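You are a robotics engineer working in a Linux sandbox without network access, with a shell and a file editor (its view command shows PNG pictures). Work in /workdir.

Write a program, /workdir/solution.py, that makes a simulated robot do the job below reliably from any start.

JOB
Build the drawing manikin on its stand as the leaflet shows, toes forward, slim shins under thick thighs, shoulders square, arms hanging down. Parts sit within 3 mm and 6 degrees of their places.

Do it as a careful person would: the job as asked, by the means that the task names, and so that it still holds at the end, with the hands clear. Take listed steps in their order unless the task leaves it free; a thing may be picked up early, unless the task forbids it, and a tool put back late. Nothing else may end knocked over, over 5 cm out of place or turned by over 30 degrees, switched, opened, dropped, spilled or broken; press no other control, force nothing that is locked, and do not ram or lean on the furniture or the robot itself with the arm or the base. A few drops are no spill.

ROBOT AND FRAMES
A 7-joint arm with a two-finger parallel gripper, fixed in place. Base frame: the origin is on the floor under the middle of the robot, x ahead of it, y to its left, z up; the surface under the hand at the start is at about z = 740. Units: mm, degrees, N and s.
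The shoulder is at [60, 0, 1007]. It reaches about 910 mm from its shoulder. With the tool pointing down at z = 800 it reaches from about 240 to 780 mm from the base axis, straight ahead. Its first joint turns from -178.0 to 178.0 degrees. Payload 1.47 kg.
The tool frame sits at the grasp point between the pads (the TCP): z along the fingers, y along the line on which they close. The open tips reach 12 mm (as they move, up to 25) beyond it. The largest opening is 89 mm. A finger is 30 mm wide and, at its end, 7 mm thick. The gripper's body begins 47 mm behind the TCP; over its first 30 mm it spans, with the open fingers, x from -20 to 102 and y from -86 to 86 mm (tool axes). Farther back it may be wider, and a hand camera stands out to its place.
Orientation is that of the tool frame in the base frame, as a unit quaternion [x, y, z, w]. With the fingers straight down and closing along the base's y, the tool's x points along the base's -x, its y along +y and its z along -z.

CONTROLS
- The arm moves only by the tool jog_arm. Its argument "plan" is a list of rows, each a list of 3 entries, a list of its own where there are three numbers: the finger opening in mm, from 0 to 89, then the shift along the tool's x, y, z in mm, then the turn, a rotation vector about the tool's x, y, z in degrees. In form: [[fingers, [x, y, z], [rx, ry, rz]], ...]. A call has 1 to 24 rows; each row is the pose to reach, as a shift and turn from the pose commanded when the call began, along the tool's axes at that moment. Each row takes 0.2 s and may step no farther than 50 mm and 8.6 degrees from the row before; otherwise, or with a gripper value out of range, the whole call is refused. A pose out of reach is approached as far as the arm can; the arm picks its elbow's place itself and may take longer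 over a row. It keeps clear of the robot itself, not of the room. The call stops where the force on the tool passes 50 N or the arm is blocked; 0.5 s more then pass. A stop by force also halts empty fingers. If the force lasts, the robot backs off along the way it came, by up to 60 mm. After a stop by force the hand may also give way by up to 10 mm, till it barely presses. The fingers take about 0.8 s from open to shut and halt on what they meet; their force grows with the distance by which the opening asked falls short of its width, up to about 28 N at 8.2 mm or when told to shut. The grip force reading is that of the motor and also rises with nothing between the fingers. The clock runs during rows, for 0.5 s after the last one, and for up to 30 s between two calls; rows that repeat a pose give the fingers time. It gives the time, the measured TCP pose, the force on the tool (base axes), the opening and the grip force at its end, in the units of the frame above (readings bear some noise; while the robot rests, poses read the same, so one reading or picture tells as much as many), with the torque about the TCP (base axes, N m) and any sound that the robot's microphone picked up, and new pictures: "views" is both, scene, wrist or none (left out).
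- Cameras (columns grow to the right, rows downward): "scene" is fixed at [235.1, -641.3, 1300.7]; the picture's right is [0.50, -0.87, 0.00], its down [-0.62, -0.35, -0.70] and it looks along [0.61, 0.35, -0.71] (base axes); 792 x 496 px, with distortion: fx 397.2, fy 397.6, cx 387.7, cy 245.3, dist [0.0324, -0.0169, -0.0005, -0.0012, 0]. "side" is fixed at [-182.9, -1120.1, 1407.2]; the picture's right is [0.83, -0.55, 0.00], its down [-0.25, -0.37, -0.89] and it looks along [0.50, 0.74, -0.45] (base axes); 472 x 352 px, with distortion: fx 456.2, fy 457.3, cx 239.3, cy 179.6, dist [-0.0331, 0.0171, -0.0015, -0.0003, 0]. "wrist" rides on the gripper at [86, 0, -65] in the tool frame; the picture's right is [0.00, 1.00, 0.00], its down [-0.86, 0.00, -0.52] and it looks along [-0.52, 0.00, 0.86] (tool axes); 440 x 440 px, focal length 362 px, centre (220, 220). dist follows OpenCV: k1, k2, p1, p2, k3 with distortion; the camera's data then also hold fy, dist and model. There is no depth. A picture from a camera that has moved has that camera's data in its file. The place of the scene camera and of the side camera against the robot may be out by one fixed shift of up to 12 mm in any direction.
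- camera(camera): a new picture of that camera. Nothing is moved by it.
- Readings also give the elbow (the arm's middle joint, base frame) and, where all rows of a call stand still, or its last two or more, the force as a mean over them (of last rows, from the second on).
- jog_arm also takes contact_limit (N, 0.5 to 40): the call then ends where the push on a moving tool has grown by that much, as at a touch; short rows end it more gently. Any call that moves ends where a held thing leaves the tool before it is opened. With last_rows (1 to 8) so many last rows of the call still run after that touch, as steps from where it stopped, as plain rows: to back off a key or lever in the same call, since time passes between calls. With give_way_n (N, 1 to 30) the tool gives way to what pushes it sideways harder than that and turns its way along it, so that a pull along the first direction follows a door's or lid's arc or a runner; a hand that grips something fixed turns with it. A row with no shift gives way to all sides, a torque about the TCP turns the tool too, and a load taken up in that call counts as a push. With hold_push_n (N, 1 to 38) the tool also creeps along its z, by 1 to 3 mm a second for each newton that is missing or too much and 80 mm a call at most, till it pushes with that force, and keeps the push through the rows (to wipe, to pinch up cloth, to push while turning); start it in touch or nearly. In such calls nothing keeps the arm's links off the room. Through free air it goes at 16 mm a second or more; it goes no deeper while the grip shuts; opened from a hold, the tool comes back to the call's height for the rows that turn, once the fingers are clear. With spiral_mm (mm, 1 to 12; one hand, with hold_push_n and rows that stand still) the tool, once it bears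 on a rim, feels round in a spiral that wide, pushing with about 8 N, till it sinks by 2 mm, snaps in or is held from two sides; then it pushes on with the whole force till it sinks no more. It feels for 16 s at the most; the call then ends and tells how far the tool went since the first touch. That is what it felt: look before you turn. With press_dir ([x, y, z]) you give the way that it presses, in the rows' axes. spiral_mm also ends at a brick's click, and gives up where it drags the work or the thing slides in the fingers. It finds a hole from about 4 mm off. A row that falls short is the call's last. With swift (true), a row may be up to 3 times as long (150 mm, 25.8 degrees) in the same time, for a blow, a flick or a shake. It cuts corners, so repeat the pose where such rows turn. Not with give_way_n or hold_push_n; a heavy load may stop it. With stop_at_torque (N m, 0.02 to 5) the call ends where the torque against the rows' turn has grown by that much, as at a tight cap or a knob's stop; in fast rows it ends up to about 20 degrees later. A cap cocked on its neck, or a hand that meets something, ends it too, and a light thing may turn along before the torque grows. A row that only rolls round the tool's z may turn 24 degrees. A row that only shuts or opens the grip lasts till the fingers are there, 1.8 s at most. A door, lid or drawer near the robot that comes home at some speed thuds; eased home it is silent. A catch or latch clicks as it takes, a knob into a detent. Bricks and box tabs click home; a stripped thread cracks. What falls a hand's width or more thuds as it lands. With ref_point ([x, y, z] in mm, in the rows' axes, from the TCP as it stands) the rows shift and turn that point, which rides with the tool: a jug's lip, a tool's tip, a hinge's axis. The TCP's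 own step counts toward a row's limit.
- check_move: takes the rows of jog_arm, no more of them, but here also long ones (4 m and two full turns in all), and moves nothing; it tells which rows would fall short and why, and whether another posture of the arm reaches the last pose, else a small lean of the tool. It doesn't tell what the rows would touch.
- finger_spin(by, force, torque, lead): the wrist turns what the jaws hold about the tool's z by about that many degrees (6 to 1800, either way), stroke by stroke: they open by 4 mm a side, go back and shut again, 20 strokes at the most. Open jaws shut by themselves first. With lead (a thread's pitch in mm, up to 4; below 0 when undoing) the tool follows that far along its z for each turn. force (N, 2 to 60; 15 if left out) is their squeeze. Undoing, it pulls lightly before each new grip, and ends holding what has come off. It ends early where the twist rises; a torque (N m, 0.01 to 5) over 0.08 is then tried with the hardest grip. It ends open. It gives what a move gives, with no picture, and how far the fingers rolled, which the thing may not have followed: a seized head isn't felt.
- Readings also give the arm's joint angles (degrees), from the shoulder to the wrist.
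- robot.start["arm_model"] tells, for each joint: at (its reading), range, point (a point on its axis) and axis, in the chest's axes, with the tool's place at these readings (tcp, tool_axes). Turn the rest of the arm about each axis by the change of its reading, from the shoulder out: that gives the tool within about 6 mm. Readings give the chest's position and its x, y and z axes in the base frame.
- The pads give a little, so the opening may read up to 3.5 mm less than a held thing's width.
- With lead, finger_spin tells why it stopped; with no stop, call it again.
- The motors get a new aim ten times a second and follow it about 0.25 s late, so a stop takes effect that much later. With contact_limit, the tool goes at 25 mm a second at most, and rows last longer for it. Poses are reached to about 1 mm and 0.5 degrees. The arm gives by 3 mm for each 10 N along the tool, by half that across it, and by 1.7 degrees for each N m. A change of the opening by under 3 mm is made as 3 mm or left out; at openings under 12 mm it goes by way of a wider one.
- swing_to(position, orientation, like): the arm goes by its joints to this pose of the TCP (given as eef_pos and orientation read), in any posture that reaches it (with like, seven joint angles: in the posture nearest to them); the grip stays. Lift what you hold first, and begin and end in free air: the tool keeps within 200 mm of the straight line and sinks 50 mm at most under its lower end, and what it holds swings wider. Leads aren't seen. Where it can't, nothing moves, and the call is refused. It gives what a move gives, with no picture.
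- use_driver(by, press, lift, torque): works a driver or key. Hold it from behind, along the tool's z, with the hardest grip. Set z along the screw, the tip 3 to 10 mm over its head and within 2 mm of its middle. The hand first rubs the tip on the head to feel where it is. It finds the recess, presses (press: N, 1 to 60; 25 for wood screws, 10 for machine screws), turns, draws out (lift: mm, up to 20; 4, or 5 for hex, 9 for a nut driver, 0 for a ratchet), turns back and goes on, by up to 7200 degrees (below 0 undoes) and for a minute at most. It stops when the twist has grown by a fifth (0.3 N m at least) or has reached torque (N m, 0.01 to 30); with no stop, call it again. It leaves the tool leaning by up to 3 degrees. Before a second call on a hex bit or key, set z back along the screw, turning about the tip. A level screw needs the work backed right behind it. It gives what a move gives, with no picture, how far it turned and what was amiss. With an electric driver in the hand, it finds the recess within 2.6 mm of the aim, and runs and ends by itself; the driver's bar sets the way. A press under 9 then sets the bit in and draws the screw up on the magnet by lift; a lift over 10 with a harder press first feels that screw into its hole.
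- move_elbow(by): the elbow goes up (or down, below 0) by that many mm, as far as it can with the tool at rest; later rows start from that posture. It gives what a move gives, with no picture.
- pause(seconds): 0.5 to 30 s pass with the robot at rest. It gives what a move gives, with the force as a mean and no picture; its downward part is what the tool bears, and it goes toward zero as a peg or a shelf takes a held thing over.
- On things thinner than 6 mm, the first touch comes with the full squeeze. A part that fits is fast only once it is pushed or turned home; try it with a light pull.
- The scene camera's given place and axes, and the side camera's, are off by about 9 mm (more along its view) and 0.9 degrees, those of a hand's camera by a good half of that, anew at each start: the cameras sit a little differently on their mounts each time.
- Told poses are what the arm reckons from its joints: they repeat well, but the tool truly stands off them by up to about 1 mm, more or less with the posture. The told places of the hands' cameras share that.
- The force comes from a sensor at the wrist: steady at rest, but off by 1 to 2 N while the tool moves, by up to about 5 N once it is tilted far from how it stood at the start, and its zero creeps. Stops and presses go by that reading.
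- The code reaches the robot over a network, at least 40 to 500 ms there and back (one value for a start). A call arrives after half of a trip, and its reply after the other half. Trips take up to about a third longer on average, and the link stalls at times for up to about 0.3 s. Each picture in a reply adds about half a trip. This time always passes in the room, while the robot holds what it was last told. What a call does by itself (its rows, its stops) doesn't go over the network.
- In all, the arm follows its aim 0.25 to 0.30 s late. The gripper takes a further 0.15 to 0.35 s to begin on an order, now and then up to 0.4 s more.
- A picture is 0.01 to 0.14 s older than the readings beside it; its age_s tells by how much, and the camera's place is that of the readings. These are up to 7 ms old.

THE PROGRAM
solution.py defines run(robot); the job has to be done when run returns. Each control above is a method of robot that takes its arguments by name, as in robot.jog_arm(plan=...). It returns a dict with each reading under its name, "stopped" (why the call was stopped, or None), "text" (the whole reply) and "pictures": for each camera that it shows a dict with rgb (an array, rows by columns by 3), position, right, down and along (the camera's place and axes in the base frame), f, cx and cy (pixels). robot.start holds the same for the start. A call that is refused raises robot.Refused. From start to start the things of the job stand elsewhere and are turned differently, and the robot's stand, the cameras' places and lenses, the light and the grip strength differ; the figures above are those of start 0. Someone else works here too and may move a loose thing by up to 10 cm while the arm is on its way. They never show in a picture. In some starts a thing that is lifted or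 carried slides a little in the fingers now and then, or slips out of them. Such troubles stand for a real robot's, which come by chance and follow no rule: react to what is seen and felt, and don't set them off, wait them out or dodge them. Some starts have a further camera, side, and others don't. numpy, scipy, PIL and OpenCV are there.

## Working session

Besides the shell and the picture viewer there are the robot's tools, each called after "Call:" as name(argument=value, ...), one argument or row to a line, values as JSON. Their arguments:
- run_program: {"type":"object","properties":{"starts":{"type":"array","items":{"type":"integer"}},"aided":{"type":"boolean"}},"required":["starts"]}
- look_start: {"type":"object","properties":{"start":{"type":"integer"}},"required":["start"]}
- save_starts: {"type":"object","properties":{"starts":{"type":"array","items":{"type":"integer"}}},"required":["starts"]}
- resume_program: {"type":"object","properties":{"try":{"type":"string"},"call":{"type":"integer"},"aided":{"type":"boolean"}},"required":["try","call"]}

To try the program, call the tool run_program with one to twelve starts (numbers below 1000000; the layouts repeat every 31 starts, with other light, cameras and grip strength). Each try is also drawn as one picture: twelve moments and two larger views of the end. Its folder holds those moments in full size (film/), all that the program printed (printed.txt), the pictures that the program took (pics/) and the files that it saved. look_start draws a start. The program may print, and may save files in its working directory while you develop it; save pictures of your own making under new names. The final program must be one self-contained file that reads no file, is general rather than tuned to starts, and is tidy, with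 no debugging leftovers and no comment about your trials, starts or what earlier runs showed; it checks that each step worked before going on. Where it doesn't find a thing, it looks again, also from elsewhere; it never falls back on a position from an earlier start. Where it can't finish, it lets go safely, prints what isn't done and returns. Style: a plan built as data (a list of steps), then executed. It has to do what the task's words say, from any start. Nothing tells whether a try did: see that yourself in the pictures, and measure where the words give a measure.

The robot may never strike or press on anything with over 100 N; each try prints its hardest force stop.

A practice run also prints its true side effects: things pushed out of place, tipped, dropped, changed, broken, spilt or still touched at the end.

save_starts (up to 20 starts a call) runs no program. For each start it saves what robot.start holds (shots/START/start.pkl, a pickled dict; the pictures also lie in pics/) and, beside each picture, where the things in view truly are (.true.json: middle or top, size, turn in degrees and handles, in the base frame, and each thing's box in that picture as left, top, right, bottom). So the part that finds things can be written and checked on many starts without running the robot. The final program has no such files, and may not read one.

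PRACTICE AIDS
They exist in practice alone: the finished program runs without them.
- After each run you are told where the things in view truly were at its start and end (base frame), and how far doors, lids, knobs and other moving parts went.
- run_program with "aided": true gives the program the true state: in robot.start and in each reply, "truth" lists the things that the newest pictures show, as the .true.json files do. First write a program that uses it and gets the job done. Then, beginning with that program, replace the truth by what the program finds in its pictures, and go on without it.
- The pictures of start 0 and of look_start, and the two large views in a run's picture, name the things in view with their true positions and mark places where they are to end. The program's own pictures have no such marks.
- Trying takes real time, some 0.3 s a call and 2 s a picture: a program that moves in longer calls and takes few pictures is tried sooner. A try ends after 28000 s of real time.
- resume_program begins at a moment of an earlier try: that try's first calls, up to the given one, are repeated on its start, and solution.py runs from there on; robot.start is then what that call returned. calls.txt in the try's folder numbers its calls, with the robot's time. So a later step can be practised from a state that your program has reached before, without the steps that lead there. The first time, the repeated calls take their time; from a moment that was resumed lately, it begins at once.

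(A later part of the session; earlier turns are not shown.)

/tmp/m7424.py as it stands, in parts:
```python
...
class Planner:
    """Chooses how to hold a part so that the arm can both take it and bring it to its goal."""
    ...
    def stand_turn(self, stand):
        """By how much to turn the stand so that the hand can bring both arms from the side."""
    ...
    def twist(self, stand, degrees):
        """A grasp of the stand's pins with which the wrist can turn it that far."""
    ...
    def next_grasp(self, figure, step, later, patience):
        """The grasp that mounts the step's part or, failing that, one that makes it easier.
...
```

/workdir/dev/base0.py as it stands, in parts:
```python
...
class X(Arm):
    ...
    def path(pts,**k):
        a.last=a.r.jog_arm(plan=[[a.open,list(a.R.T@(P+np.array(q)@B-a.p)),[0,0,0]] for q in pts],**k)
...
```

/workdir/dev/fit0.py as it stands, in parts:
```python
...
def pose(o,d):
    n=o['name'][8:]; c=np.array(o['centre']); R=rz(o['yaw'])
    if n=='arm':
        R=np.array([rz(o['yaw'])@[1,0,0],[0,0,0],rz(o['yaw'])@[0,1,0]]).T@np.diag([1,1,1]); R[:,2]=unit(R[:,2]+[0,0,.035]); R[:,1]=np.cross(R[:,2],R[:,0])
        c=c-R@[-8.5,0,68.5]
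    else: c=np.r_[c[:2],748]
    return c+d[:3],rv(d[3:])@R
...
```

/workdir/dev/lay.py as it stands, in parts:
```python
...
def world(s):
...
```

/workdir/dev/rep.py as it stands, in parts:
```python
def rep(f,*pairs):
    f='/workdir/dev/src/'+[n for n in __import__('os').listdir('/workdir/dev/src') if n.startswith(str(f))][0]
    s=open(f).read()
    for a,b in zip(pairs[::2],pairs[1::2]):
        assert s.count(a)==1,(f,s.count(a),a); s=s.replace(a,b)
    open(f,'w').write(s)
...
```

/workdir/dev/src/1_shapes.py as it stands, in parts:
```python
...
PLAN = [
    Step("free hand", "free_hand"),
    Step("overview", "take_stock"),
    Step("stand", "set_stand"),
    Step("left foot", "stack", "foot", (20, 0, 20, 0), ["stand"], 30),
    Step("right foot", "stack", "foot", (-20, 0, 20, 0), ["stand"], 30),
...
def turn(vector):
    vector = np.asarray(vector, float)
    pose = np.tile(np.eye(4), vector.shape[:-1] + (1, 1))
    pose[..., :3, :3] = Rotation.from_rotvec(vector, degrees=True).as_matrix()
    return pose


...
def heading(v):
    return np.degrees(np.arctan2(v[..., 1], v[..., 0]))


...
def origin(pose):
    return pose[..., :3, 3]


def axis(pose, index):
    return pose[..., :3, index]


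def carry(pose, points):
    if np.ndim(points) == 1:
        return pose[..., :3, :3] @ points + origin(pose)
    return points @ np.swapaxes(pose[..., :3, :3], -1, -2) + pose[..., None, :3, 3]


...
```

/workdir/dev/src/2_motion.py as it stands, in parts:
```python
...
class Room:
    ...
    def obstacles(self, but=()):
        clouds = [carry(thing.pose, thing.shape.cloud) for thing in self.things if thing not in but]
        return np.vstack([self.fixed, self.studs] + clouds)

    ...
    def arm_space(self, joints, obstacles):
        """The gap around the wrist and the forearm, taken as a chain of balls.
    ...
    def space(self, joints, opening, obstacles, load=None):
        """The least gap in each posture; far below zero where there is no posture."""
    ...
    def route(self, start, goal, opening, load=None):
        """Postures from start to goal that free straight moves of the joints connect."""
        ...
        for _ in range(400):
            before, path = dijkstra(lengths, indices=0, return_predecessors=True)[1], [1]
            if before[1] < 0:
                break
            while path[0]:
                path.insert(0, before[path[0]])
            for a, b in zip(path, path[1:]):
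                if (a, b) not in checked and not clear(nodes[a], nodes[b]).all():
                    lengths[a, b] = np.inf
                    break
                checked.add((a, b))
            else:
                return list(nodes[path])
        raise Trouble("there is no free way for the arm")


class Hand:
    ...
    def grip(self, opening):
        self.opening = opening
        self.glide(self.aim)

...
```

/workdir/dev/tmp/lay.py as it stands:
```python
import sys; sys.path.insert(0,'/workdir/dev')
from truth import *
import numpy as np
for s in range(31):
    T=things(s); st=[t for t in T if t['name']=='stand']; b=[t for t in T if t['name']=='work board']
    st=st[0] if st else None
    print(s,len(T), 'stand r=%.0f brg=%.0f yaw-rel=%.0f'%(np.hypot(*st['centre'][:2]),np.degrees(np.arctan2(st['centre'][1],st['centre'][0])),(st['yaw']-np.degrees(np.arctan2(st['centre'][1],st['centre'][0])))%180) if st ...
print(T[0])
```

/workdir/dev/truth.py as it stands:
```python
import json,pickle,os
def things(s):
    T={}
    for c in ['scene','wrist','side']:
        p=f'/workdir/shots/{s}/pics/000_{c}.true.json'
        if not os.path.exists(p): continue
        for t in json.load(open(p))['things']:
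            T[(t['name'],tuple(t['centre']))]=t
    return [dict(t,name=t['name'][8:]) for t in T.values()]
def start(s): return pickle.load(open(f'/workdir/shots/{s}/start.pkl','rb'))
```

```bash
cd /workdir/dev; cat src/6_builder.py
```

```text
# --------------------------------------------------------------------------- building

# Where to feel for a pin, around the place at which it was seen; x is the camera's bearing.
PECKS = np.vstack([np.zeros((2, 3))] + [carry(turn(np.outer(turns, Z)), X * radius) for radius, turns in (
    (1.5, (0, 180, 60, 240, 120, 300)), (2.9, (0, 180, 36, 216, 144, 324, 72, 252, 108, 288)))])


class Builder:
    """The plan's actions. way_out leads from where the hand works into free air."""

    def __init__(self, robot):
        self.room = Room(Reach(robot.start))
        self.hand, self.planner = Hand(robot, self.room), Planner(self.room)
        self.scout = Scout(robot, self.hand)
        self.done, self.way_out, self.lay_with = set(), 0 * Z, Z

    def steps_left(self):
        return [step for step in PLAN if step.name not in (self.scout.parts if step.part else self.done)]

    # Handling

    def take(self, grasp, lift=CLEAR):
        """Looks at the part once more, grips it and lifts it."""
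        hand, eye, thing, way = self.hand, self.scout.eye, grasp.thing, grasp.way
        hand.grip(way.opening)
        hand.travel(grasp.pick.empty)
        view, before = self.scout.snap(), thing.centre()
        if thing in self.scout.figure()[1:]:
            self.scout.fit_figure([view])
        else:
            eye.fit([view], [eye.freedom(thing)])
            if eye.stray_wood(view, thing.centre(), 90):
                raise Trouble(f"something new lies by the {thing.shape.name}")
        note("take", thing.shape.name, grasp.cost, way.cost, vec(grasp.hold), thing.centre() - before, thing.match, thing.support)  #D
        if thing.match < 0.55 or norm(thing.centre() - before) > 6:
            raise Trouble(f"the {thing.shape.name} is not where it was")
        pose = thing.pose @ grasp.hold @ way.roll
        pose = shift(Z * max(2 - self.room.floor_space(pose[None], way.grip.width)[0], 0)) @ pose
        self.way_out, self.lay_with = origin(hand.pose - pose), thing.up()
        hand.move(shift(unit(self.way_out) * min(80, norm(self.way_out))) @ pose)
        hand.move(pose, step=6, touch=5)
        self.close_on(grasp, way.roll)
        if lift:
            self.way_out = Z * CLEAR
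            hand.move(shift(Z * lift) @ hand.aim, step=15)
            self.way_out = Z * (CLEAR - lift)

    def close_on(self, grasp, roll):
        """Closes the fingers, which centre the part between them and right it by roll."""
        hand, thing, way = self.hand, grasp.thing, grasp.way
        hand.grip(0)
        note("width", hand.width, origin(hand.pose - hand.aim))  #D
        if not -4 < hand.width - way.grip.width < 2.5:
            hand.grip(way.opening)
            raise Trouble(f"the fingers missed the {thing.shape.name}")
        held = roll @ inv(hand.pose) @ thing.pose
        hand.gripped = shift(-Y * carry(held, way.grip.point)[1]) @ held
        hand.load = (thing, hand.gripped)

    def leave(self):
        """Opens the fingers and draws back."""
        hand, thing = self.hand, self.hand.load[0]
        hand.load = None
        hand.grip(min(hand.width + room_to_leave(thing.shape), OPEN))
        hover = self.planner.hover(hand.aim[None], hand.opening)[0]
        self.way_out = origin(hover - hand.aim)
        hand.move(hand.aim @ shift(-15 * Z), step=2.5)
        hand.glide(hover, step=15)
        self.way_out = 0 * Z

    def set_down(self, goal):
        """Lowers the part in the fingers to the goal, or until it touches, and lets go."""
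        hand = self.hand
        pose = goal @ inv(hand.load[1])
        self.way_out = Z * CLEAR
        hand.glide(shift(Z * min(20, origin(hand.aim - pose)[2])) @ pose, step=20, touch=6)
        hand.glide(shift(-3 * Z) @ pose, step=1.5, touch=3)
        self.leave()

    def fetch(self, step):
        """Brings the step's part before its place, if need be by way of a better spot."""
        later = self.steps_left()[1:]
        for patience in (130, 250, np.inf, np.inf):
            grasp, direct = self.planner.next_grasp(self.room.stand.pose, step, later, patience)
            self.take(grasp)
            self.hand.travel(grasp.place.laden)
            if direct:
                return grasp
            self.scout.fit_load(self.scout.snap())
            self.set_down(grasp.goal)
            self.scout.eye.fit([self.scout.snap()], [self.scout.eye.freedom(grasp.thing)], WIDE)
        raise Trouble(f"there is no good grip on the {step.part}")

    def sight(self, grasp, step, offsets):
        """Measures the part in the fingers and the figure, from two offsets and from the start."""
        hand, room, scout, views = self.hand, self.room, self.scout, []
        pose = room.reach.forward(grasp.place.laden[None])[0]
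        joints = room.reach.follow(pose @ offsets, grasp.place.laden)
        free = joints[room.space(joints, hand.width, room.obstacles(but=[grasp.thing]), hand.load) > 12]
        for posture in [*free[:2], grasp.place.laden]:
            hand.travel(posture)
            views.append(scout.fit_load(scout.snap()))
        scout.fit_figure(views, stand_too=step.on == ["stand"])
        note("sight", len(views), [(name, vec(inv(room.stand.pose @ scout.parts[name].home) @ scout.parts[name].pose), scout.parts[name].match, scout.parts[name].support) for name in step.on])  #D
        grip = grasp.way.grip
        aside, _, ahead = carry(hand.load[1], np.array(grip.point))
        if (grasp.thing.support < 0 or norm(turn_vector(hand.load[1] @ grasp.hold)) > 25
                or abs(aside) > max(grip.asides) + 3 or ahead > finger_tip(grip.width) + 1):
            raise Trouble(f"the {step.part} sits badly in the fingers")
        if any(scout.parts[name].support < -15 for name in step.on):
            raise Trouble("the figure is not as it was left")

    def finish(self, step, grasp):
        """Lets go of a mounted part and checks that it stays."""
        scout, thing = self.scout, grasp.thing
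        thing.home = inv(self.room.stand.pose) @ grasp.goal
        scout.parts[step.name] = thing
        self.leave()
        scout.fit_figure([scout.snap()])
        note("after", step.name, vec(inv(self.room.stand.pose @ thing.home) @ thing.pose), scout.misfit(thing), thing.match, thing.support)  #D
        if thing.support < -15:
            raise Trouble(f"the {step.name} did not stay in its place")

    def give_up(self):
        """Puts down what is in the fingers; if there is no other way, just where the hand is."""
        try:
            self.free_hand(None)
        except Trouble:
            if self.hand.load:
                self.hand.glide(shift(-500 * Z) @ self.hand.aim, step=5, touch=4)
                self.leave()

    # The plan's actions

    def free_hand(self, step):
        """Backs out and puts down what is still in the fingers after a trouble."""
        hand, room = self.hand, self.room
        if hand.load:
            thing, held = hand.load
            hand.load = None
            hand.grip(0)
            if hand.width > 2.5:
                hand.load = (thing, held)
            else:
                room.things.remove(thing)
        hand.glide(shift(self.way_out) @ hand.aim, step=5)
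        self.way_out = 0 * Z
        if hand.load:
            self.scout.fit_load(self.scout.snap())
            goals, costs = self.planner.parking(thing, self.lay_with)
            poses = goals @ inv(hand.load[1])
            places = self.planner.stations(poses, hand.width, hand.width + 8, room.obstacles(but=[thing]), Z * CLEAR)
            costs += [place.cost for place in places] + angle(axis(poses, 2), -Z) ** 2 / 100
            if costs.min() == np.inf:
                raise Trouble(f"there is no place to put the {thing.shape.name} down")
            hand.travel(places[costs.argmin()].laden)
            self.set_down(goals[costs.argmin()])

    def take_stock(self, step):
        self.scout.take_stock()

    def set_stand(self, step):
        """Turns the stand, if need be, to where the hand can reach both shoulders."""
        stand = self.room.stand
        if len(self.scout.parts) > 1:
            return
        degrees = self.planner.stand_turn(stand)
        note("turn", degrees)  #D
        if degrees:
            grasp = self.planner.twist(stand, degrees)
            self.take(grasp, lift=3)
            self.hand.move(about(stand.pose, turn(Z * degrees)) @ self.hand.aim)
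            self.set_down(shift(-3 * Z) @ level(stand.pose))
            stand.pose = shift(0, 0, origin(grasp.goal - stand.pose)[2]) @ level(stand.pose)
            self.scout.fit_figure(self.scout.figure_views(), stand_too=True)
            note("stand", vec(inv(grasp.goal) @ stand.pose), stand.match, stand.marks)  #D
            if stand.match < 0.5 or norm(turn_vector(inv(grasp.goal) @ stand.pose)) > 8:
                raise Trouble("the stand did not turn with the hand")
        if axis(stand.pose, 1) @ origin(stand.pose) < 0:
            stand.pose = stand.pose @ turn(Z * 180)

    def stack(self, step):
        """Lowers a part over the pin, or the two pins, below it."""
        hand = self.hand
        grasp = self.fetch(step)
        home = inv(self.room.stand.pose) @ grasp.goal
        for pecks in (PECKS[:8], PECKS, PECKS):
            self.sight(grasp, step, shift(np.outer((55, -55, 35, -35), Y)))
            grasp = grasp._replace(goal=self.room.stand.pose @ home)
            self.way_out = Z * (step.depth + STAND_OFF)
            if self.feel_for_pin(self.over_pins(step, grasp.goal), pecks) and self.seat(step, grasp):
                return self.finish(step, grasp)
            hand.move(shift(Z * origin(grasp.place.pose + shift(self.way_out) - hand.aim)[2]) @ hand.aim, step=6)
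            self.way_out = 0 * Z
        raise Trouble(f"the {step.name} does not go on its pin")

    def over_pins(self, step, goal):
        """The pose in which the part's holes meet the tips of the pins as they were seen."""
        owners = [self.scout.parts[name] for name in step.on]
        tips = np.array([min(map(owner.point, owner.shape.tips), key=lambda tip: norm(tip - origin(goal)))
                         for owner in owners])
        twist = wrap(heading(tips[0] - tips[-1]) - heading(axis(goal, 0)), 180) if len(tips) > 1 else 0
        note("pins", tips.mean(0) - origin(goal), twist)  #D
        return shift(tips.mean(0) - origin(goal)) @ goal @ turn(Z * twist)

    def feel_for_pin(self, entry, pecks):
        """Dips the part at one spot after the other until it sinks over the pin.

        The camera can't tell well how far off the part is; the first touch does.
        """
        hand = self.hand
        pose = entry @ inv(hand.load[1])
        ray = origin(entry - pose @ self.scout.eye.mount())
        hand.move(shift(12 * Z) @ pose, step=15)
        for number, offset in enumerate(carry(turn(Z * heading(ray)), pecks)):
            if not hand.glide(shift(offset + 2.5 * Z) @ pose, step=3, touch=3):
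                hand.glide(shift(offset - 6.5 * Z) @ pose, step=0.75, touch=3)
            height = origin(hand.pose - pose)[2]
            note("peck", pecks[number][:2], origin(hand.pose - pose) @ turn(Z * heading(ray))[:3, :3])  #D
            if height < -4.5:
                return True
            hand.move(shift(Z * max(2.5 - height, 2.5)) @ hand.aim)
            if number == 0:
                pose = shift(ray / min(ray[2], -norm(ray) / 2) * np.clip(height, -1.5, 6)) @ pose
        return False

    def seat(self, step, grasp):
        """Pushes the part down its pin; tells whether it is on it.

        A part that binds is never pulled back, for it would lift the figure. Where the pin
        has come through a short part, it hides it, and the depth alone tells.
        """
        hand, thing, goal = self.hand, grasp.thing, grasp.goal
        for force in (4, 6, 9, 14):
            beside = origin(thing.pose - goal) * (1, 1, 0)
            self.push(shift(beside / 2) @ goal, (0, 0, -5), 1.2, touch=force)
            note("seat", force, vec(inv(goal) @ thing.pose))  #D
            if not -1.5 < origin(thing.pose - goal)[2] < step.depth - thing.shape.points[:, 2].max():
                self.scout.fit_load(self.scout.snap())
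            error = inv(goal) @ thing.pose
            note("seated", vec(error))  #D
            if norm(origin(error)[:2]) > 4 or angle(axis(error, 2), Z) > 9:
                return False
            if origin(error)[2] < 2:
                return True
            if force > 4:
                self.regrip(step, grasp)
        self.leave()
        raise Trouble(f"the {step.name} binds on its pin")

    def regrip(self, step, grasp):
        """Lets the part settle on its pin, and takes it anew."""
        hand, eye, thing = self.hand, self.scout.eye, grasp.thing
        hand.load = None
        hand.grip(hand.width + 8)
        self.way_out = origin(self.planner.hover(hand.aim[None], hand.opening)[0] - hand.aim)
        view, thing.pose = self.scout.snap(), grasp.goal
        eye.search([view], [thing], grasp.goal, shift(np.outer(np.arange(0, step.depth, 0.7), Z)))
        eye.fit([view], [Guess([thing], thing.pose, (0.7, 0.7, 2, 0.1, 0.1, 10))], WIDE)
        note("regrip", vec(inv(grasp.goal) @ thing.pose), thing.match)  #D
        if thing.match < 0.4:
            raise Trouble(f"the {step.name} did not stay on its pin")
        hand.move(thing.pose @ grasp.hold, step=3, touch=4)
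        self.close_on(grasp, np.eye(4))

    def hang(self, step):
        """Brings an arm's pin into the shoulder's hole.

        The figure yields to the pin without a force to feel, so the camera has to tell
        whether the pin is in. It sees least well how far forward the hole is.
        """
        grasp = self.fetch(step)
        goal, inward = grasp.goal, np.cross(Z, -grasp.hold[0, :3])
        offsets = shift(15, 0, -10) @ turn(np.outer((32, 24, 16, 8, 0), inward))
        for aside in (0, 0, 1.5, -1.5, 2.8, -2.8):
            self.sight(grasp, step, offsets)
            holes = self.scout.parts["chest"].point(SHOULDER * [(1, 1, 1), (-1, 1, 1)])
            mouth = min(holes, key=lambda point: norm(point - origin(goal)))
            entry = shift(mouth - carry(goal, ARM_PIN)) @ goal @ shift(Y * aside)
            note("mouth", aside, origin(inv(goal) @ entry))  #D
            self.way_out = axis(goal, 0) * (step.depth + STAND_OFF)
            self.push(entry, (5, 0, 0), 8)
            note("before", origin(inv(entry) @ grasp.thing.pose))  #D
            self.ease(entry, -6)
            if self.pin_gap(grasp) < step.depth - 3:
                return self.work_in(step, grasp, shift(Z * origin(entry - goal)[2]) @ goal)
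            self.push(entry, (5, 0, 0), 1)
            self.push(entry, (STAND_OFF, 0, 0), 10)
            self.way_out = 0 * Z
        raise Trouble(f"the {step.name} does not find its hole")

    def push(self, frame, offset, step, touch=None):
        """Moves the part in the fingers to the offset from the frame; tells if it was stopped."""
        return self.hand.glide(frame @ shift(offset) @ inv(self.hand.load[1]), step, touch)

    def ease(self, frame, along):
        """Leans the arm's pin on the figure and moves it up and down a little.

        Whenever the pin comes level with the hole, the figure's weight slides it farther on.
        """
        self.push(frame, (along, 0, 0), 1.2)
        for rise in (1.6, -1.2, 1, 0):
            stop = self.push(frame, (along, 0, rise), 0.35, touch=3)  #D
            note("ease", rise, stop, origin(inv(frame) @ self.hand.load[0].pose))  #D
            continue  #D
            self.push(frame, (along, 0, rise), 0.35, touch=3)

    def pin_gap(self, grasp):
        """How much of the pin of the arm in the fingers shows outside the chest."""
        scout, arm = self.scout, grasp.thing
        view, upper = scout.snap(), [scout.parts["chest"], scout.parts["head"]]
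        view.blocked |= grown(view.silhouette(arm), 4)
        figure = arm.pose @ inv(grasp.goal) @ self.room.stand.pose
        for thing in scout.figure()[3:]:
            thing.pose = figure @ thing.home
        scout.eye.search([view], upper, arm.pose, shift(np.outer(np.arange(1, -21, -0.4), X)))
        gap = -origin(inv(arm.pose) @ (upper[0].pose - figure @ upper[0].home))[0]
        note("gap", gap)  #D
        return gap

    def work_in(self, step, grasp, home):
        """Pushes the caught pin home, which also brings the figure upright."""
        self.ease(home, 4)
        for past in (3, 5, 7):
            self.ease(home, -past)
            self.push(home, (0, 0, 0), 1)
            if self.pin_gap(grasp) < 1.3:
                return self.finish(step, grasp)
        raise Trouble(f"the {step.name} does not go home")

    def inspect(self, step):
        """Looks at the figure from all round, and sets it upright by its head if it leans."""
        scout = self.scout
        for _ in range(3):
            scout.find_mounted(scout.figure_views())
            if self.steps_left() != [step]:
                raise Trouble("a part has come off")
            for name, thing in scout.parts.items():  #D
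                note("final", name, vec(inv(self.room.stand.pose @ thing.home) @ thing.pose), scout.misfit(thing), thing.match)  #D
            amiss = [name for name, thing in scout.parts.items() if not scout.in_place(thing)]
            if not amiss:
                return
            name = amiss[0] if scout.parts[amiss[0]].shape.name == "arm" else "head"
            grasp = self.planner.mounted_grasp(scout.parts[name])
            self.take(grasp, lift=0)
            self.push(grasp.goal, (0, 0, 0), 1, touch=4)
            self.leave()
        raise Trouble("not in place: " + ", ".join(amiss))


def run(robot):
    """Does the plan's steps in order; after a trouble it starts over with what is left."""
    builder, failures = Builder(robot), Counter()
    begin(builder)  #D
    while steps := builder.steps_left():
        step = steps[0]
        note("STEP", step.name)  #D
        try:
            getattr(builder, step.action)(step)
            builder.done.add(step.name)
        except (Trouble, robot.Refused) as trouble:
            print(f"{step.name}: {trouble}")
            note("TROUBLE", trouble)  #D
            builder.done.clear()
            failures[step.name] += 1
            if failures[step.name] == TRIES:
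                builder.give_up()
                print("Not done:", ", ".join(left.name for left in steps if left.part) or step.name)
                return
    print("The manikin is built.")
```

```bash
cd /workdir/dev; cat build.py devtail.py tail2.py resume.py rep.py rv.py bench.py; cat tmp/cont.py tmp/t2.py tmp/f3.py tmp/f4.py tmp/slips.py
```

```text
import os,sys,re
src=''.join(open('/workdir/dev/src/'+f).read() for f in sorted(os.listdir('/workdir/dev/src')) if f.endswith('.py'))
if 'final' in sys.argv: src=''.join(l for l in src.splitlines(True) if not l.rstrip().endswith('#D'))
else: src='import os; os.environ["OMP_NUM_THREADS"]=os.environ["OPENBLAS_NUM_THREADS"]="1"\n'*0+src+open('/workdir/dev/devtail.py').read()+(open(sys.argv[1]).read() if len(sys.argv)>1 else '')
compile(src,'s','exec'); open('/workdir/solution.py','w').write(src); print(len(src.splitlines()),'lines')


import pickle, time, os, sys, traceback
np.set_printoptions(precision=2, suppress=True, linewidth=220)
T0, NV, B = time.time(), [0], []
def vec(T): return np.r_[origin(T), turn_vector(T)]
def fmt(x):
    if isinstance(x, (float, np.floating)): return "%.2f" % x
    if isinstance(x, (list, tuple)): return "(" + " ".join(map(fmt, x)) + ")"
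    return str(x)
def note(*a):
    with open("notes.txt", "a") as f: print("%4d %3d" % (time.time() - T0, NV[0]), *map(fmt, a), file=f)
def begin(b): B.append(b); pickle.dump(dict(b.hand.robot.start), open("start.pkl", "wb"))
def log_view(s, reply):
    NV[0] += 1; h, e, r = s.hand, s.eye, s.room
    names = {id(t): n for n, t in s.parts.items()}
    d = dict(gripped=h.gripped, aim=h.aim, opening=h.opening, pic=reply["pictures"]["wrist"], truth=reply.get("truth"), pose=h.pose, joints=h.joints, width=h.width, error=e.error, white=e.white, vividness=e.vividness, board=r.board, studs=r.studs,
             things=[(t.shape.name, t.pose, t.home, names.get(id(t)), bool(h.load and h.load[0] is t)) for t in r.things])
    os.makedirs("v", exist_ok=True); pickle.dump(d, open("v/%03d.pkl" % NV[0], "wb"))
TRIES = 3
# usage: python resume.py RUN VIEW body.py  -> builds solution.py that restores the state logged at VIEW; prints the call number
import sys,glob,pickle,base64,zlib,os,subprocess
run,n=sys.argv[1],int(sys.argv[2]); d=glob.glob(f'/workdir/runs/{run.replace("_","_start")}')[0]
st=pickle.load(open(d+'/start.pkl','rb')); D=pickle.load(open(d+'/v/%03d.pkl'%n,'rb'))
import numpy as np
st={k:v for k,v in st.items() if k not in('truth','text')}; st['pictures']={'wrist':dict(st['pictures']['wrist'],rgb=np.zeros((440,440,3),np.uint8))}
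D.pop('pic'); D.pop('truth')
blob=base64.b64encode(zlib.compress(pickle.dumps((st,D)))).decode()
tail=f'''
import base64, zlib
def restore(robot):
    st, D = pickle.loads(zlib.decompress(base64.b64decode("{blob}")))
    robot.start = st
    b = Builder(robot); r, h, s = b.room, b.hand, b.scout; e = s.eye; begin(b)
    r.set_board(D['board']); r.studs = D['studs']; e.error, e.white, e.vividness = D['error'], D['white'], D['vividness']; P = {{}}
    h.aim = None; h.rest(); h.opening = D.get('opening', min(h.width, 89))
    if D.get('aim') is not None: h.aim = D['aim']
    for name, pose, home, step, held in D['things']:
        t = Thing(SHAPES[name], pose); t.home = home; r.things.append(t)
        if step: P[step] = t
        if held: h.load = (t, inv(h.pose) @ t.pose); h.gripped = D['gripped']; h.opening = 0
    s.parts = {{p.name: P[p.name] for p in PLAN if p.name in P}}; r.stand = P.get('stand'); s.sweeps, s.calibrated = 1, True; b.done = {{"free hand", "overview", "stand"}}
    return b
'''+open(sys.argv[3]).read()
open('/tmp/tail.py','w').write(tail); subprocess.run([sys.executable,'/workdir/dev/build.py','/tmp/tail.py'])
cams=[l.split()[0] for l in open(d+'/calls.txt') if l.strip().endswith('camera')]
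print('try',os.path.basename(d),'call',cams[n-1])
def rep(f,*pairs):
    f='/workdir/dev/src/'+[n for n in __import__('os').listdir('/workdir/dev/src') if n.startswith(str(f))][0]
    s=open(f).read()
    for a,b in zip(pairs[::2],pairs[1::2]):
        assert s.count(a)==1,(f,s.count(a),a); s=s.replace(a,b)
    open(f,'w').write(s)
def between(f,a,b,new):
    f='/workdir/dev/src/'+[n for n in __import__('os').listdir('/workdir/dev/src') if n.startswith(str(f))][0]
    s=open(f).read(); assert s.count(a)==1,(s.count(a),a); i=s.index(a); j=s.index(b,i+1) if b else len(s)
    open(f,'w').write(s[:i]+new+s[j:])
from vis import *
import vis,glob
def fmt(x):
    if isinstance(x, (float, np.floating)): return "%.2f" % x
    if isinstance(x, (list, tuple)): return "(" + " ".join(map(fmt, x)) + ")"
    return str(x)
vis.note=lambda *a:print(*map(fmt,a)); vis.vec=vec=lambda T:np.r_[origin(T),turn_vector(T)]
def rd(run): return run if '/' in run else glob.glob(f'/workdir/runs/{run.replace("_","_start")}')[0]
def state(run,n):
    d=rd(run); st=pickle.load(open(d+'/start.pkl','rb')); D=pickle.load(open(d+'/v/%03d.pkl'%n,'rb'))
    b=Builder(type('R',(),dict(start=st))); r,h,s=b.room,b.hand,b.scout; e=s.eye
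    r.set_board(D['board']); r.studs=D['studs']; e.error,e.white,e.vividness=D['error'],D['white'],D['vividness']; h.pose=h.aim=D['pose']; h.joints=D['joints']; h.width=D['width']; P={}
    for name,pose,home,step,held in D['things']:
        t=Thing(SHAPES[name],pose); t.home=home; r.things.append(t)
        if step: P[step]=t
        if held: h.load=(t,inv(h.pose)@t.pose); h.gripped=D.get("gripped",h.load[1])
    s.parts={p.name:P[p.name] for p in PLAN if p.name in P}; r.stand=P.get('stand'); b.truth=D['truth']
    return b,e.view(D['pic'])
def getview(b,run,n):
    D=pickle.load(open(rd(run)+'/v/%03d.pkl'%n,'rb')); b.hand.width=D["width"]; b.hand.pose=D["pose"]; return b.scout.eye.view(D['pic'])
def tr(run,n,names=None):
    D=pickle.load(open(rd(run)+'/v/%03d.pkl'%n,'rb')); return [(t['name'][8:],t['centre'],t['yaw'],t['tilt']) for t in D['truth'] or [] if not names or t['name'][8:] in names]
if __name__=='__main__':
    ims=[]
    for n in map(int,sys.argv[2:]):
        b,v=state(sys.argv[1],n); im=np.ascontiguousarray(draw(b.scout.eye,v,b.room.things,S=2 if len(sys.argv)<7 else 1)); cv2.putText(im,str(n),(5,20),0,.7,(255,0,0),2); ims.append(im)
    mont(ims,2 if len(ims)<5 else 4)
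import sys; sys.path.insert(0,'/workdir/dev')
from rv import *
import collections
vis.note=lambda *a:None
def mid(t): return t.point(t.shape.box[0].mean(0))
def err(t,T):
    c=[np.array(g['centre']) for g in T if g['name'][8:]==t.shape.name]
    return min((mid(t)-x for x in c),key=norm) if c else np.full(3,np.nan)
def stock(run):
    d=rd(run); st=pickle.load(open(d+'/start.pkl','rb')); b=Builder(type('R',(),dict(start=st))); s=b.scout; n=[0]; T=list(st['truth'])
    def looks(point,bearings,*a):
        out=[]
        for _ in bearings:
            if n[0]<14: n[0]+=1; out.append(getview(b,run,n[0])); T.extend(pickle.load(open(d+'/v/%03d.pkl'%n[0],'rb'))['truth'])
        return out
    s.looks=looks; t0=time.time(); s.take_stock()
    print(run,'missing',[x.name for x in s.missing()],'err %.2f'%np.mean([norm(err(t,T)[:2]) for t in b.room.things]),'max %.1f'%max(norm(err(t,T)[:2]) for t in b.room.things),'match %.2f min %.2f'%(np.mean([t.match for t in b.room.things]),min(t.match for t in b.room.things)),vec(s.eye.error),'%.0fs'%(time.time()-t0),flush=True)
def loads(runs,step=1):
    R=collections.defaultdict(list)
    for run in runs:
        for f in sorted(glob.glob(rd(run)+'/v/*.pkl'))[14::step]:
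            n=int(f[-7:-4]); D=pickle.load(open(f,'rb'))
            if not any(t[4] for t in D['things']): continue
            b,v=state(run,n); t=b.hand.load[0]; b.scout.fit_load(v); e=err(t,b.truth)@b.hand.pose[:3,:3]
            R[t.shape.name].append([t.match,t.marks,*e,*vec(b.hand.load[1]@inv(b.hand.gripped))[3:]])
    for k,r in R.items(): r=np.array(r); print('%-10s'%k,len(r),'mean',np.nanmean(r,0),'sd',np.nanstd(r,0),'low',(r[:,0]<.7).sum())
if __name__=='__main__':
    runs=['029_0','029_2','029_4','029_5','029_6','029_9']
    if 's' in sys.argv[1]:
        for r in runs: stock(r)
    if 'l' in sys.argv[1]: loads(runs,2)
_run = run
TRIES = 2
def run(robot):
    global Builder
    b = restore(robot); Builder = lambda robot: b
    _run(robot)
import sys; sys.path.insert(0,'/workdir/dev')
from lay import *
for s in map(int,sys.argv[1:]):
    st,room,hand,eye=world(s); pl=Planner(room); stand=[t for t in room.things if t.shape.name=='stand'][0]; stand.home=np.eye(4)
    room.studs=room.studs[KDTree(np.vstack([carry(t.pose,t.shape.cloud) for t in room.things])).query(room.studs)[0]>8]
    t0=time.time(); d=pl.stand_turn(stand); out=[]
    if d: stand.pose=pl.twist(stand,d).goal
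    if axis(stand.pose,1)@origin(stand.pose)<0: stand.pose=stand.pose@turn(Z*180)
    rel=(heading(axis(stand.pose,0))-heading(origin(stand.pose)))%180; q=hand.joints
    for t in room.things:
        if t.shape.round and t.up()[2]<.9: t.pose=t.pose@turn(Z*(heading(t.up())+90))
    for i,p in list(enumerate(PLAN))[3:15]:
        t1=time.time(); note=''
        try:
            for n in range(3):
                g,direct=pl.next_grasp(stand.pose,p,PLAN[i+1:],(130,250,np.inf)[n])
                r1=room.route(q,g.pick.empty,g.way.opening); r2=room.route(g.pick.laden,g.place.laden,g.way.grip.width,(g.thing,inv(g.hold))); q=g.place.empty
                g.thing.pose=g.goal
                if direct: break
                note+=f'R[{g.thing.shape.name[:2]}{g.cost:.0f}/{angle(axis(g.pick.pose,2),-Z):.0f}/{angle(axis(g.place.pose,2),-Z):.0f}]'
            else: raise Trouble('loop')
        except Trouble as e: out.append(f'FAIL {p.name} {note} {e};'); t=[t for t in room.things if t.home is None and t.shape.name==p.part][0]; t.home=1; t.pose=stand.pose@placed(p); continue
        g.thing.home=1; dt=time.time()-t1
        if g.cost>65 or note or dt>8: out.append(f'{p.part[:2]}{note}:{g.cost:.0f}/{angle(axis(g.pick.pose,2),-Z):.0f}/{angle(axis(g.place.pose,2),-Z):.0f}'+(f'roll{turn_vector(g.way.roll)[0]:.0f}' if norm(turn_vector(g.way.roll))>1 else '')+(f'({dt:.0f}s)' if dt>5 else ''))
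    print('%2d r=%d turn %d rel %d'%(s,norm(origin(stand.pose)[:2]),d,rel),' '.join(out),round(time.time()-t0),flush=True)
import sys; sys.path.insert(0,'/workdir/dev')
from bench import *
run=sys.argv[1]; names=sys.argv[4].split(',')
for n in range(int(sys.argv[2]),int(sys.argv[3])):
    D=pickle.load(open(rd(run)+'/v/%03d.pkl'%n,'rb')); print(n,origin(D['pose']).round(),D['joints'].round(),*[f"{a[:2]}{np.int32(b)}{c:.0f}/{d}" for a,b,c,d in tr(run,n,names)])
import sys; sys.path.insert(0,'/workdir/dev')
from bench import *
run,n=sys.argv[1],int(sys.argv[2]); b,v=state(run,n); V=[getview(b,run,k) for k in range(n-3,n+1)]; e=b.scout.eye
things=b.scout.figure(); b.scout.fit_figure(V,stand_too=True)
print([(t.shape.name[:5],round(t.match,2),int(t.missed),int(t.support),round(e.filled(V,t),2)) for t in things], e.white,e.vividness)
ims=[np.ascontiguousarray(draw(e,v,things,S=1)) for v in V]+[np.dstack([np.uint8(e.mask(v,WOOD))[::-1,::-1]*255]*3) for v in V]
mont([cv2.resize(i,(330,330),interpolation=cv2.INTER_AREA) for i in ims],4)
import sys,glob,re,numpy as np
for d in sorted(sum((glob.glob(f'/workdir/runs/{r}_*') for r in sys.argv[1:]),[])):
    L=open(d+'/notes.txt').readlines(); out=[]; n=0
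    for i,l in enumerate(L):
        if ' width ' in l:
            name=L[i-1].split()[3]; n+=1; first=True
            for k,m in enumerate(L[i+1:]):
                if ' width ' in m or ' after ' in m or 'STEP' in m: break
                if 'slipped' in m: out.append(f'#{n}{name}:DROP{"" if k==0 else "(late)"}+{int(m.split()[0])-int(l.split()[0])}s'); break
                if ' load ' in m and first:
                    v=np.array(re.findall(r'\[([^\]]*)\]',m)[0].split(),float); first=False
                    if np.linalg.norm(v[:3])>2 or abs(v[4])>5: out.append(f'#{n}{name}:{v[[0,2,4]].round(1).tolist()}')
    print(d[14:],n,*out)
```

```bash
cd /workdir/dev; cat vis.py | head -40; export OMP_NUM_THREADS=1 OPENBLAS_NUM_THREADS=1; python build.py tail2.py; (python tmp/t2.py $(seq 0 15) > /tmp/t2a.txt 2>&1 &  python tmp/t2.py $(seq 16 30) > /tmp/t2b.txt 2>&1; wait); cat /tmp/t2a.txt /tmp/t2b.txt
```

```text
import sys,time,pickle,os
src=''.join(open('/workdir/dev/src/'+f).read() for f in sorted(os.listdir('/workdir/dev/src')) if f[0] in '123456')
for a,b in getattr(sys,'PATCH',[]): assert a in src,a; src=src.replace(a,b)
open(f'/tmp/m{os.getpid()}.py','w').write(src); exec(compile(src,f'/tmp/m{os.getpid()}.py','exec'))
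from mont import mont
np.set_printoptions(precision=2,suppress=True,linewidth=200)
def load(path):
    D=pickle.load(open(path,'rb')); st=D['start']; room=Room(Reach(st)); hand=Hand(type('R',(),dict(start=st)),room); eye=Eye(hand,st)
    return D,room,hand,eye
def truths(L):
    T={}
    for l in L:
        for t in l['truth'] or []: T[tuple(t['centre'])]=dict(t,name=t['name'][8:])
    return list(T.values())
def draw(eye,view,things,S=2,reach=3,box=None):
    im=cv2.resize(np.clip(view.rgb,0,255).astype(np.uint8),None,fx=S,fy=S,interpolation=cv2.INTER_CUBIC)
    c,_=cv2.findContours(cv2.resize(np.uint8(view.blocked),None,fx=S,fy=S,interpolation=cv2.INTER_NEAREST),cv2.RETR_LIST,cv2.CHAIN_APPROX_NONE); cv2.drawContours(im,c,-1,(0,120,255),1); P=[]
    for t,o in eye._outlines(view,things,eye._others(view,things)):
        e=eye._edges(view,o,reach); P.append(o.pixels)
        for p,m in zip(o.pixels,e): cv2.circle(im,tuple(np.int32((p+.5)*S)),1 if S>2 else 0,(0,255,255) if abs(m)<1.3 else (255,0,255) if np.isfinite(m) else (255,0,0),-1)
    if box and P:
        c=(np.vstack(P).min(0)+np.vstack(P).max(0))/2*S; im=cv2.getRectSubPix(im,(box,box),tuple(c))
    return im[::-1,::-1]
1851 lines
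 0 r=490 turn 55 rel 170 fo:72/0/0 23
 1 r=700 turn 35 rel 44 arR[ar155/14/14]:41/2/90 24
 2 r=625 turn 0 rel 144  21
 3 r=526 turn -40 rel 19  17
 4 r=525 turn 50 rel 159  19
 5 r=588 turn 25 rel 35  15
 6 r=582 turn -30 rel 33  14
 7 r=447 turn 75 rel 177 ar:41/2/90(9s) 22
 8 r=518 turn 20 rel 164 fo:111/0/0 20
 9 r=538 turn -15 rel 163  19
10 r=621 turn -10 rel 149 fo:123/0/0 19
11 r=373 turn 0 rel 11  14
12 r=626 turn 25 rel 145  14
13 r=689 turn -45 rel 49 ar:103/14/90 ar:103/14/90 16
14 r=389 turn 60 rel 175 fo:114/0/0 ar:41/2/90(10s) 19
15 r=629 turn -50 rel 43  13
16 r=533 turn -60 rel 22  22
17 r=552 turn 10 rel 24 fo:76/0/0 17
18 r=401 turn 0 rel 12  19
19 r=483 turn -25 rel 6 ar:41/2/90(8s) ar:103/14/90 22
20 r=521 turn 70 rel 169 arR[ar81/17/17]:41/2/90(9s) 27
21 r=665 turn -15 rel 47 fo:178/9/0roll9(6s) ar:103/14/90 24
22 r=377 turn -50 rel 6  19
23 r=541 turn 25 rel 167 fo:111/0/0 19
24 r=533 turn 0 rel 171  22
25 r=422 turn 75 rel 177 hi:88/15/15 18
26 r=421 turn -20 rel 7 fo:66/0/0 19
27 r=440 turn -80 rel 2 FAIL left arm  there is no free way for the arm; 33
28 r=461 turn 65 rel 176 ar:41/2/90(17s) 26
29 r=579 turn 20 rel 32  12
30 r=552 turn 20 rel 28 fo:104/0/0 fo:199/30/30 sh:119/4/90 hi:93/9/0roll9 26
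```

```bash
cd /workdir/dev; export OMP_NUM_THREADS=1 OPENBLAS_NUM_THREADS=1; cat lay.py; cat > tmp/t8.py <<'EOF'
import sys; sys.path.insert(0,'/workdir/dev')
from lay import *
s=int(sys.argv[1])
st,room,hand,eye=world(s); pl=Planner(room); stand=[t for t in room.things if t.shape.name=='stand'][0]; stand.home=np.eye(4)
room.studs=room.studs[KDTree(np.vstack([carry(t.pose,t.shape.cloud) for t in room.things])).query(room.studs)[0]>8]
d=pl.stand_turn(stand)
if d: stand.pose=pl.twist(stand,d).goal
if axis(stand.pose,1)@origin(stand.pose)<0: stand.pose=stand.pose@turn(Z*180)
q=hand.joints
print(origin(stand.pose),heading(axis(stand.pose,0)),origin(room.board),heading(axis(room.board,0)))
for i,p in list(enumerate(PLAN))[3:15]:
    g,direct=pl.next_grasp(stand.pose,p,PLAN[i+1:],130)
    if p.part=='arm':
        print(p.name,q.round(),g.pick.empty.round(),g.pick.laden.round(),g.place.laden.round(),g.cost)
        for k in range(3):
            try:
                t0=time.time(); r=room.route(g.pick.laden,g.place.laden,g.way.grip.width,(g.thing,inv(g.hold))); print(np.round(r),time.time()-t0)
            except Trouble as e: print(e,time.time()-t0)
        ob=room.obstacles(but=[g.thing]); J=np.array([g.pick.laden,g.place.laden]); print(room.arm_space(J,ob),room.space(J,16,ob,(g.thing,inv(g.hold))))
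    q=g.place.empty; g.thing.pose=g.goal; g.thing.home=1
EOF
python tmp/t8.py 27
```

```text
from vis import *
import truth as TR
def world(s):
    st=TR.start(s); room=Room(Reach(st)); hand=Hand(type('R',(),dict(start=st)),room); eye=Eye(hand,st); T=TR.things(s)
    A=np.array([t['centre'] for t in T if t['name']=='arm']); B=shift(*A.mean(0)[:2],749)@turn(Z*heading(A[1]-A[0])); B=B@turn(Z*(0 if axis(B,1)@origin(B)>0 else 180)); room.set_board(B@shift(0,-1.7,0))
    for g in T:
        if g['name'] not in SHAPES: continue
        S=SHAPES[g['name']]; mid=(S.points.min(0)+S.points.max(0))/2
        if S.name=='arm':
            P0=turn(Z*g['yaw']); P=np.eye(4); P[:3,0]=axis(P0,0); P[:3,2]=axis(P0,1)*np.sign(axis(P0,1)@axis(room.board,1)); P[:3,1]=np.cross(P[:3,2],P[:3,0]); P=turn_between(P[:3,:3]@S.rests[int(P[2,1]<0)],Z)@P
            P=shift(g['centre']-P[:3,:3]@mid)@P
        elif g['tilt']>60: P=S.resting(S.rests[1],g['yaw'],*g['centre'][:2],740)
        else: P=shift(g['centre'])@turn(Z*g['yaw'])@shift(-mid)
        t=Thing(S,P); pts=carry(P,S.points); t.pose=shift(0,0,(740 if g['foot_top_z'][0]<741 and g['tilt'] not in range(5,60) else 749)-pts[:,2].min())@P; room.things.append(t)
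    room.studs=np.vstack([carry(room.board,np.array([u,v,11.]))+CIRCLE[::4]*3.5 for u in(-210,210,310) for v in(60,-60)])
    return st,room,hand,eye
[434. -73. 749.] 173.00000000000003 [425.3  -86.45 749.  ] -91.63022894774237
left arm [-11. -16.   0. 100.   0.  96.  -4.] [ 38.   8.   0. 124.   1.  46.  40.] [ 39.   8.   0. 123.   1.  47.  40.] [ -64.    5.    0.  142.   53.  111. -154.] 40.978102668092276
[[  39.    8.    0.  123.    1.   47.   40.]
 [ -18.    5.    0.   99.   30.   82.  -66.]
 [ -61.    5.    0.  123.   41.   74. -139.]
 [ -64.    5.    0.  142.   53.  111. -154.]] 15.023796319961548
[[  39.    8.    0.  123.    1.   47.   40.]
 [ -26.    7.    0.  102.   39.   83. -104.]
 [ -61.   -7.    0.  119.   32.   93. -124.]
 [ -64.    5.    0.  142.   53.  111. -154.]] 11.015946626663208
[[  39.    8.    0.  123.    1.   47.   40.]
 [  -6.  -25.    0.  140.   34.   96.  -87.]
 [ -23.  -30.    0.  144.   24.  106.  -84.]
 [ -64.    5.    0.  142.   53.  111. -154.]] 6.8939409255981445
[131.86  93.44] [99.  37.6]
right arm [ -63.   14.    0.  128.   55.  114. -149.] [-53.  28.   0.  96.   0.  54. -51.] [-53.  28.   0.  95.   0.  55. -51.] [ -38.   48.    0.   76.   60.  127. -135.] 40.97810266809182
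[[ -53.   28.    0.   95.    0.   55.  -51.]
 [ -53.   25.    0.   90.    0.   63.  -51.]
 [ -38.   48.    0.   76.   60.  127. -135.]] 0.1464085578918457
[[ -53.   28.    0.   95.    0.   55.  -51.]
 [ -53.   25.    0.   90.    0.   63.  -51.]
 [ -38.   48.    0.   76.   60.  127. -135.]] 0.16991901397705078
[[ -53.   28.    0.   95.    0.   55.  -51.]
 [ -53.   25.    0.   90.    0.   63.  -51.]
 [ -38.   48.    0.   76.   60.  127. -135.]] 0.14652132987976074
[132.06  49.2 ] [97.56 37.59]
```

```bash
cd /workdir/dev; export OMP_NUM_THREADS=1 OPENBLAS_NUM_THREADS=1; cat > tmp/e1.py <<'EOF'
import sys; sys.path.insert(0,'/workdir/dev')
from rep import *
rep(2,'''                    lengths[a, b] = np.inf
                    break
''','''                    lengths[a, b] = np.inf
                    lengths[[a, b]] += 8
                    break
''')
EOF
python tmp/e1.py; sed -i 's/range(3)/range(8)/' tmp/t8.py; python tmp/t8.py 27 | grep -v '^ \[.*[^]]\]$' | head -40
```

```text
[434. -73. 749.] 173.00000000000003 [425.3  -86.45 749.  ] -91.63022894774237
left arm [-11. -16.   0. 100.   0.  96.  -4.] [ 38.   8.   0. 124.   1.  46.  40.] [ 39.   8.   0. 123.   1.  47.  40.] [ -64.    5.    0.  142.   53.  111. -154.] 40.978102668092276
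[[  39.    8.    0.  123.    1.   47.   40.]
 [ -64.    5.    0.  142.   53.  111. -154.]] 7.821805238723755
[[  39.    8.    0.  123.    1.   47.   40.]
 [ -64.    5.    0.  142.   53.  111. -154.]] 6.438407897949219
[[  39.    8.    0.  123.    1.   47.   40.]
 [ -64.    5.    0.  142.   53.  111. -154.]] 7.638187646865845
[[  39.    8.    0.  123.    1.   47.   40.]
 [ -64.    5.    0.  142.   53.  111. -154.]] 4.230307579040527
[[  39.    8.    0.  123.    1.   47.   40.]
 [ -64.    5.    0.  142.   53.  111. -154.]] 8.401564836502075
[[  39.    8.    0.  123.    1.   47.   40.]
 [ -64.    5.    0.  142.   53.  111. -154.]] 8.135844707489014
[[  39.    8.    0.  123.    1.   47.   40.]
 [ -64.    5.    0.  142.   53.  111. -154.]] 5.592522382736206
[[  39.    8.    0.  123.    1.   47.   40.]
 [ -64.    5.    0.  142.   53.  111. -154.]] 4.944198369979858
[131.86  93.44] [99.  37.6]
right arm [ -63.   14.    0.  128.   55.  114. -149.] [-53.  28.   0.  96.   0.  54. -51.] [-53.  28.   0.  95.   0.  55. -51.] [ -38.   48.    0.   76.   60.  127. -135.] 40.97810266809182
[[ -53.   28.    0.   95.    0.   55.  -51.]
 [ -38.   48.    0.   76.   60.  127. -135.]] 0.1413412094116211
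[[ -53.   28.    0.   95.    0.   55.  -51.]
 [ -38.   48.    0.   76.   60.  127. -135.]] 0.14092707633972168
[[ -53.   28.    0.   95.    0.   55.  -51.]
 [ -38.   48.    0.   76.   60.  127. -135.]] 0.13592076301574707
[[ -53.   28.    0.   95.    0.   55.  -51.]
 [ -38.   48.    0.   76.   60.  127. -135.]] 0.1392991542816162
[[ -53.   28.    0.   95.    0.   55.  -51.]
 [ -38.   48.    0.   76.   60.  127. -135.]] 0.14661908149719238
[[ -53.   28.    0.   95.    0.   55.  -51.]
 [ -38.   48.    0.   76.   60.  127. -135.]] 0.13968324661254883
[[ -53.   28.    0.   95.    0.   55.  -51.]
 [ -38.   48.    0.   76.   60.  127. -135.]] 0.13190627098083496
[[ -53.   28.    0.   95.    0.   55.  -51.]
 [ -38.   48.    0.   76.   60.  127. -135.]] 0.19501876831054688
[132.06  49.2 ] [97.56 37.59]
```

```bash
cd /workdir/runs; for s in 2 21; do echo == $s; cat 031_start$s/printed.txt | head -20; grep -n -B6 -A3 "made out" 031_start$s/notes.txt | cut -c1-200; done
```

```text
== 2
left foot: the fingers missed the foot
left foot: the foot slipped in the fingers
head: the head slipped in the fingers
chest: no chest is to be seen
overview: the stand is not to be made out
waist ball: no waist ball is to be seen
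waist ball: no waist ball is to be seen
overview: the stand is not to be made out
waist ball: no waist ball is to be seen
Not done: waist ball, chest, head, left arm, right arm
213-1652 133 stock [-7.21  1.23 -0.19  0.13  0.15  0.34] [424.69 272.2  749.  ] [618.41 104.55 749.    -0.     0.   -25.6 ] (chest) (stand left foot right foot left shin right shin left thigh right th
214-1652 133 STEP stand
215-1652 133 STEP chest
216-1652 133 TROUBLE no chest is to be seen
217-1652 133 STEP free hand
218-1656 133 STEP overview
219:1760 147 TROUBLE the stand is not to be made out
220-1760 147 STEP free hand
221-1779 147 STEP overview
222-1891 161 filled left foot 1.00
--
256-2347 212 stock [-7.21  1.23 -0.19  0.13  0.15  0.34] [424.69 272.2  749.  ] [617.96 104.47 749.     0.    -0.   -24.7 ] (waist ball chest) (stand left foot right foot left shin right shin left thi
257-2347 212 STEP stand
258-2347 212 STEP waist ball
259-2347 212 TROUBLE no waist ball is to be seen
260-2347 212 STEP free hand
261-2352 212 STEP overview
262:2450 226 TROUBLE the stand is not to be made out
263-2450 226 STEP free hand
264-2465 226 STEP overview
265-2549 240 filled left foot 0.99
== 21
stand: the fingers missed the stand
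right foot: the right foot does not go on its pin
free hand: the foot slipped in the fingers
right foot: the foot sits badly in the fingers
hips: the hips slipped in the fingers
overview: the stand is not to be made out
waist ball: the waist ball did not stay in its place
chest: the chest slipped in the fingers
waist ball: no waist ball is to be seen
hips: no hips is to be seen
hips: no hips is to be seen
Not done: hips, waist ball, chest, head, left arm, right arm
262-2149 140 STEP hips
263-2160 141 take hips 19.02 0 [ -0.     0.    26.89   0.   180.     0.  ] [-0.08 -0.07  0.  ] 1.00 220.00
264-2171 141 width 39.20 [-0.17  0.55  0.71]
265-2178 141 TROUBLE the hips slipped in the fingers
266-2178 141 STEP free hand
267-2180 141 STEP overview
268:2266 155 TROUBLE the stand is not to be made out
269-2266 155 STEP free hand
270-2281 155 STEP overview
271-2365 169 filled left foot 0.99
```

```bash
cd /workdir/dev; export OMP_NUM_THREADS=1 OPENBLAS_NUM_THREADS=1; python rv.py 031_21 142 143 144 145 152 153 154 155; python tmp/f3.py 031_21 141 156 stand,hips | cut -c1-200
```

```text
141 [360. 578. 872.] [ 62.  41.   0.  74.  -0.  65. 102.] st[477 477 774]-84/0 hi[359 578 783]141/0
142 [ 202.  639. 1046.] [ 71.  32.   2.  62.  12.  79. -64.] st[477 477 774]-84/0 hi[364 575 783]137/0
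143 [ 276.  566. 1024.] [ 70.  27.  -2.  71.   1.  82. -66.] st[477 477 774]-84/0 hi[364 575 783]137/0
144 [ 403.  438. 1024.] [ 51.  16.   2.  87.  -0.  77. -83.] st[477 477 774]-84/0 hi[364 575 783]137/0
145 [ 531.  311. 1024.] [  33.   18.    1.   85.   -0.   78. -101.] st[477 477 774]-84/0 hi[364 575 783]137/0
146 [ 658.  184. 1025.] [  19.   33.   -3.   62.    1.   85. -119.] st[477 477 774]-84/0 hi[364 575 783]137/0
147 [759.  76. 989.] [ 11.  43.  -2.  55. -12.  73.  57.] st[477 477 774]-84/0 hi[364 575 783]137/0
148 [ 696.  138. 1024.] [12. 41. -0. 50.  0. 89. 57.] st[477 477 774]-84/0 hi[364 575 783]137/0
149 [ 569.  265. 1024.] [25. 19.  3. 83. -1. 78. 73.] st[477 477 774]-84/0 hi[364 575 783]137/0
150 [ 443.  392. 1024.] [45. 14.  0. 91. -0. 75. 91.] st[477 477 774]-84/0 hi[364 575 783]137/0
151 [ 316.  519. 1024.] [ 63.  20.   1.  82.  -0.  78. 109.] st[477 477 774]-84/0 hi[364 575 783]137/0
152 [ 408.  528. 1001.] [ 59.  41.   4.  52. -14.  93. -62.] st[477 477 774]-84/0 hi[364 575 783]137/0
153 [ 366.  446. 1001.] [  52.    7.    7.  105.  -13.   62. -120.] st[477 477 774]-84/0 hi[364 575 783]137/0
154 [ 446.  360. 1002.] [ 46.   3.  -6. 110.  10.  58. 130.] st[477 477 774]-84/0 hi[364 575 783]137/0
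155 [ 530.  396. 1001.] [35. 33.  0. 66. 12. 85. 70.] st[477 477 774]-84/0 hi[364 575 783]137/0
```

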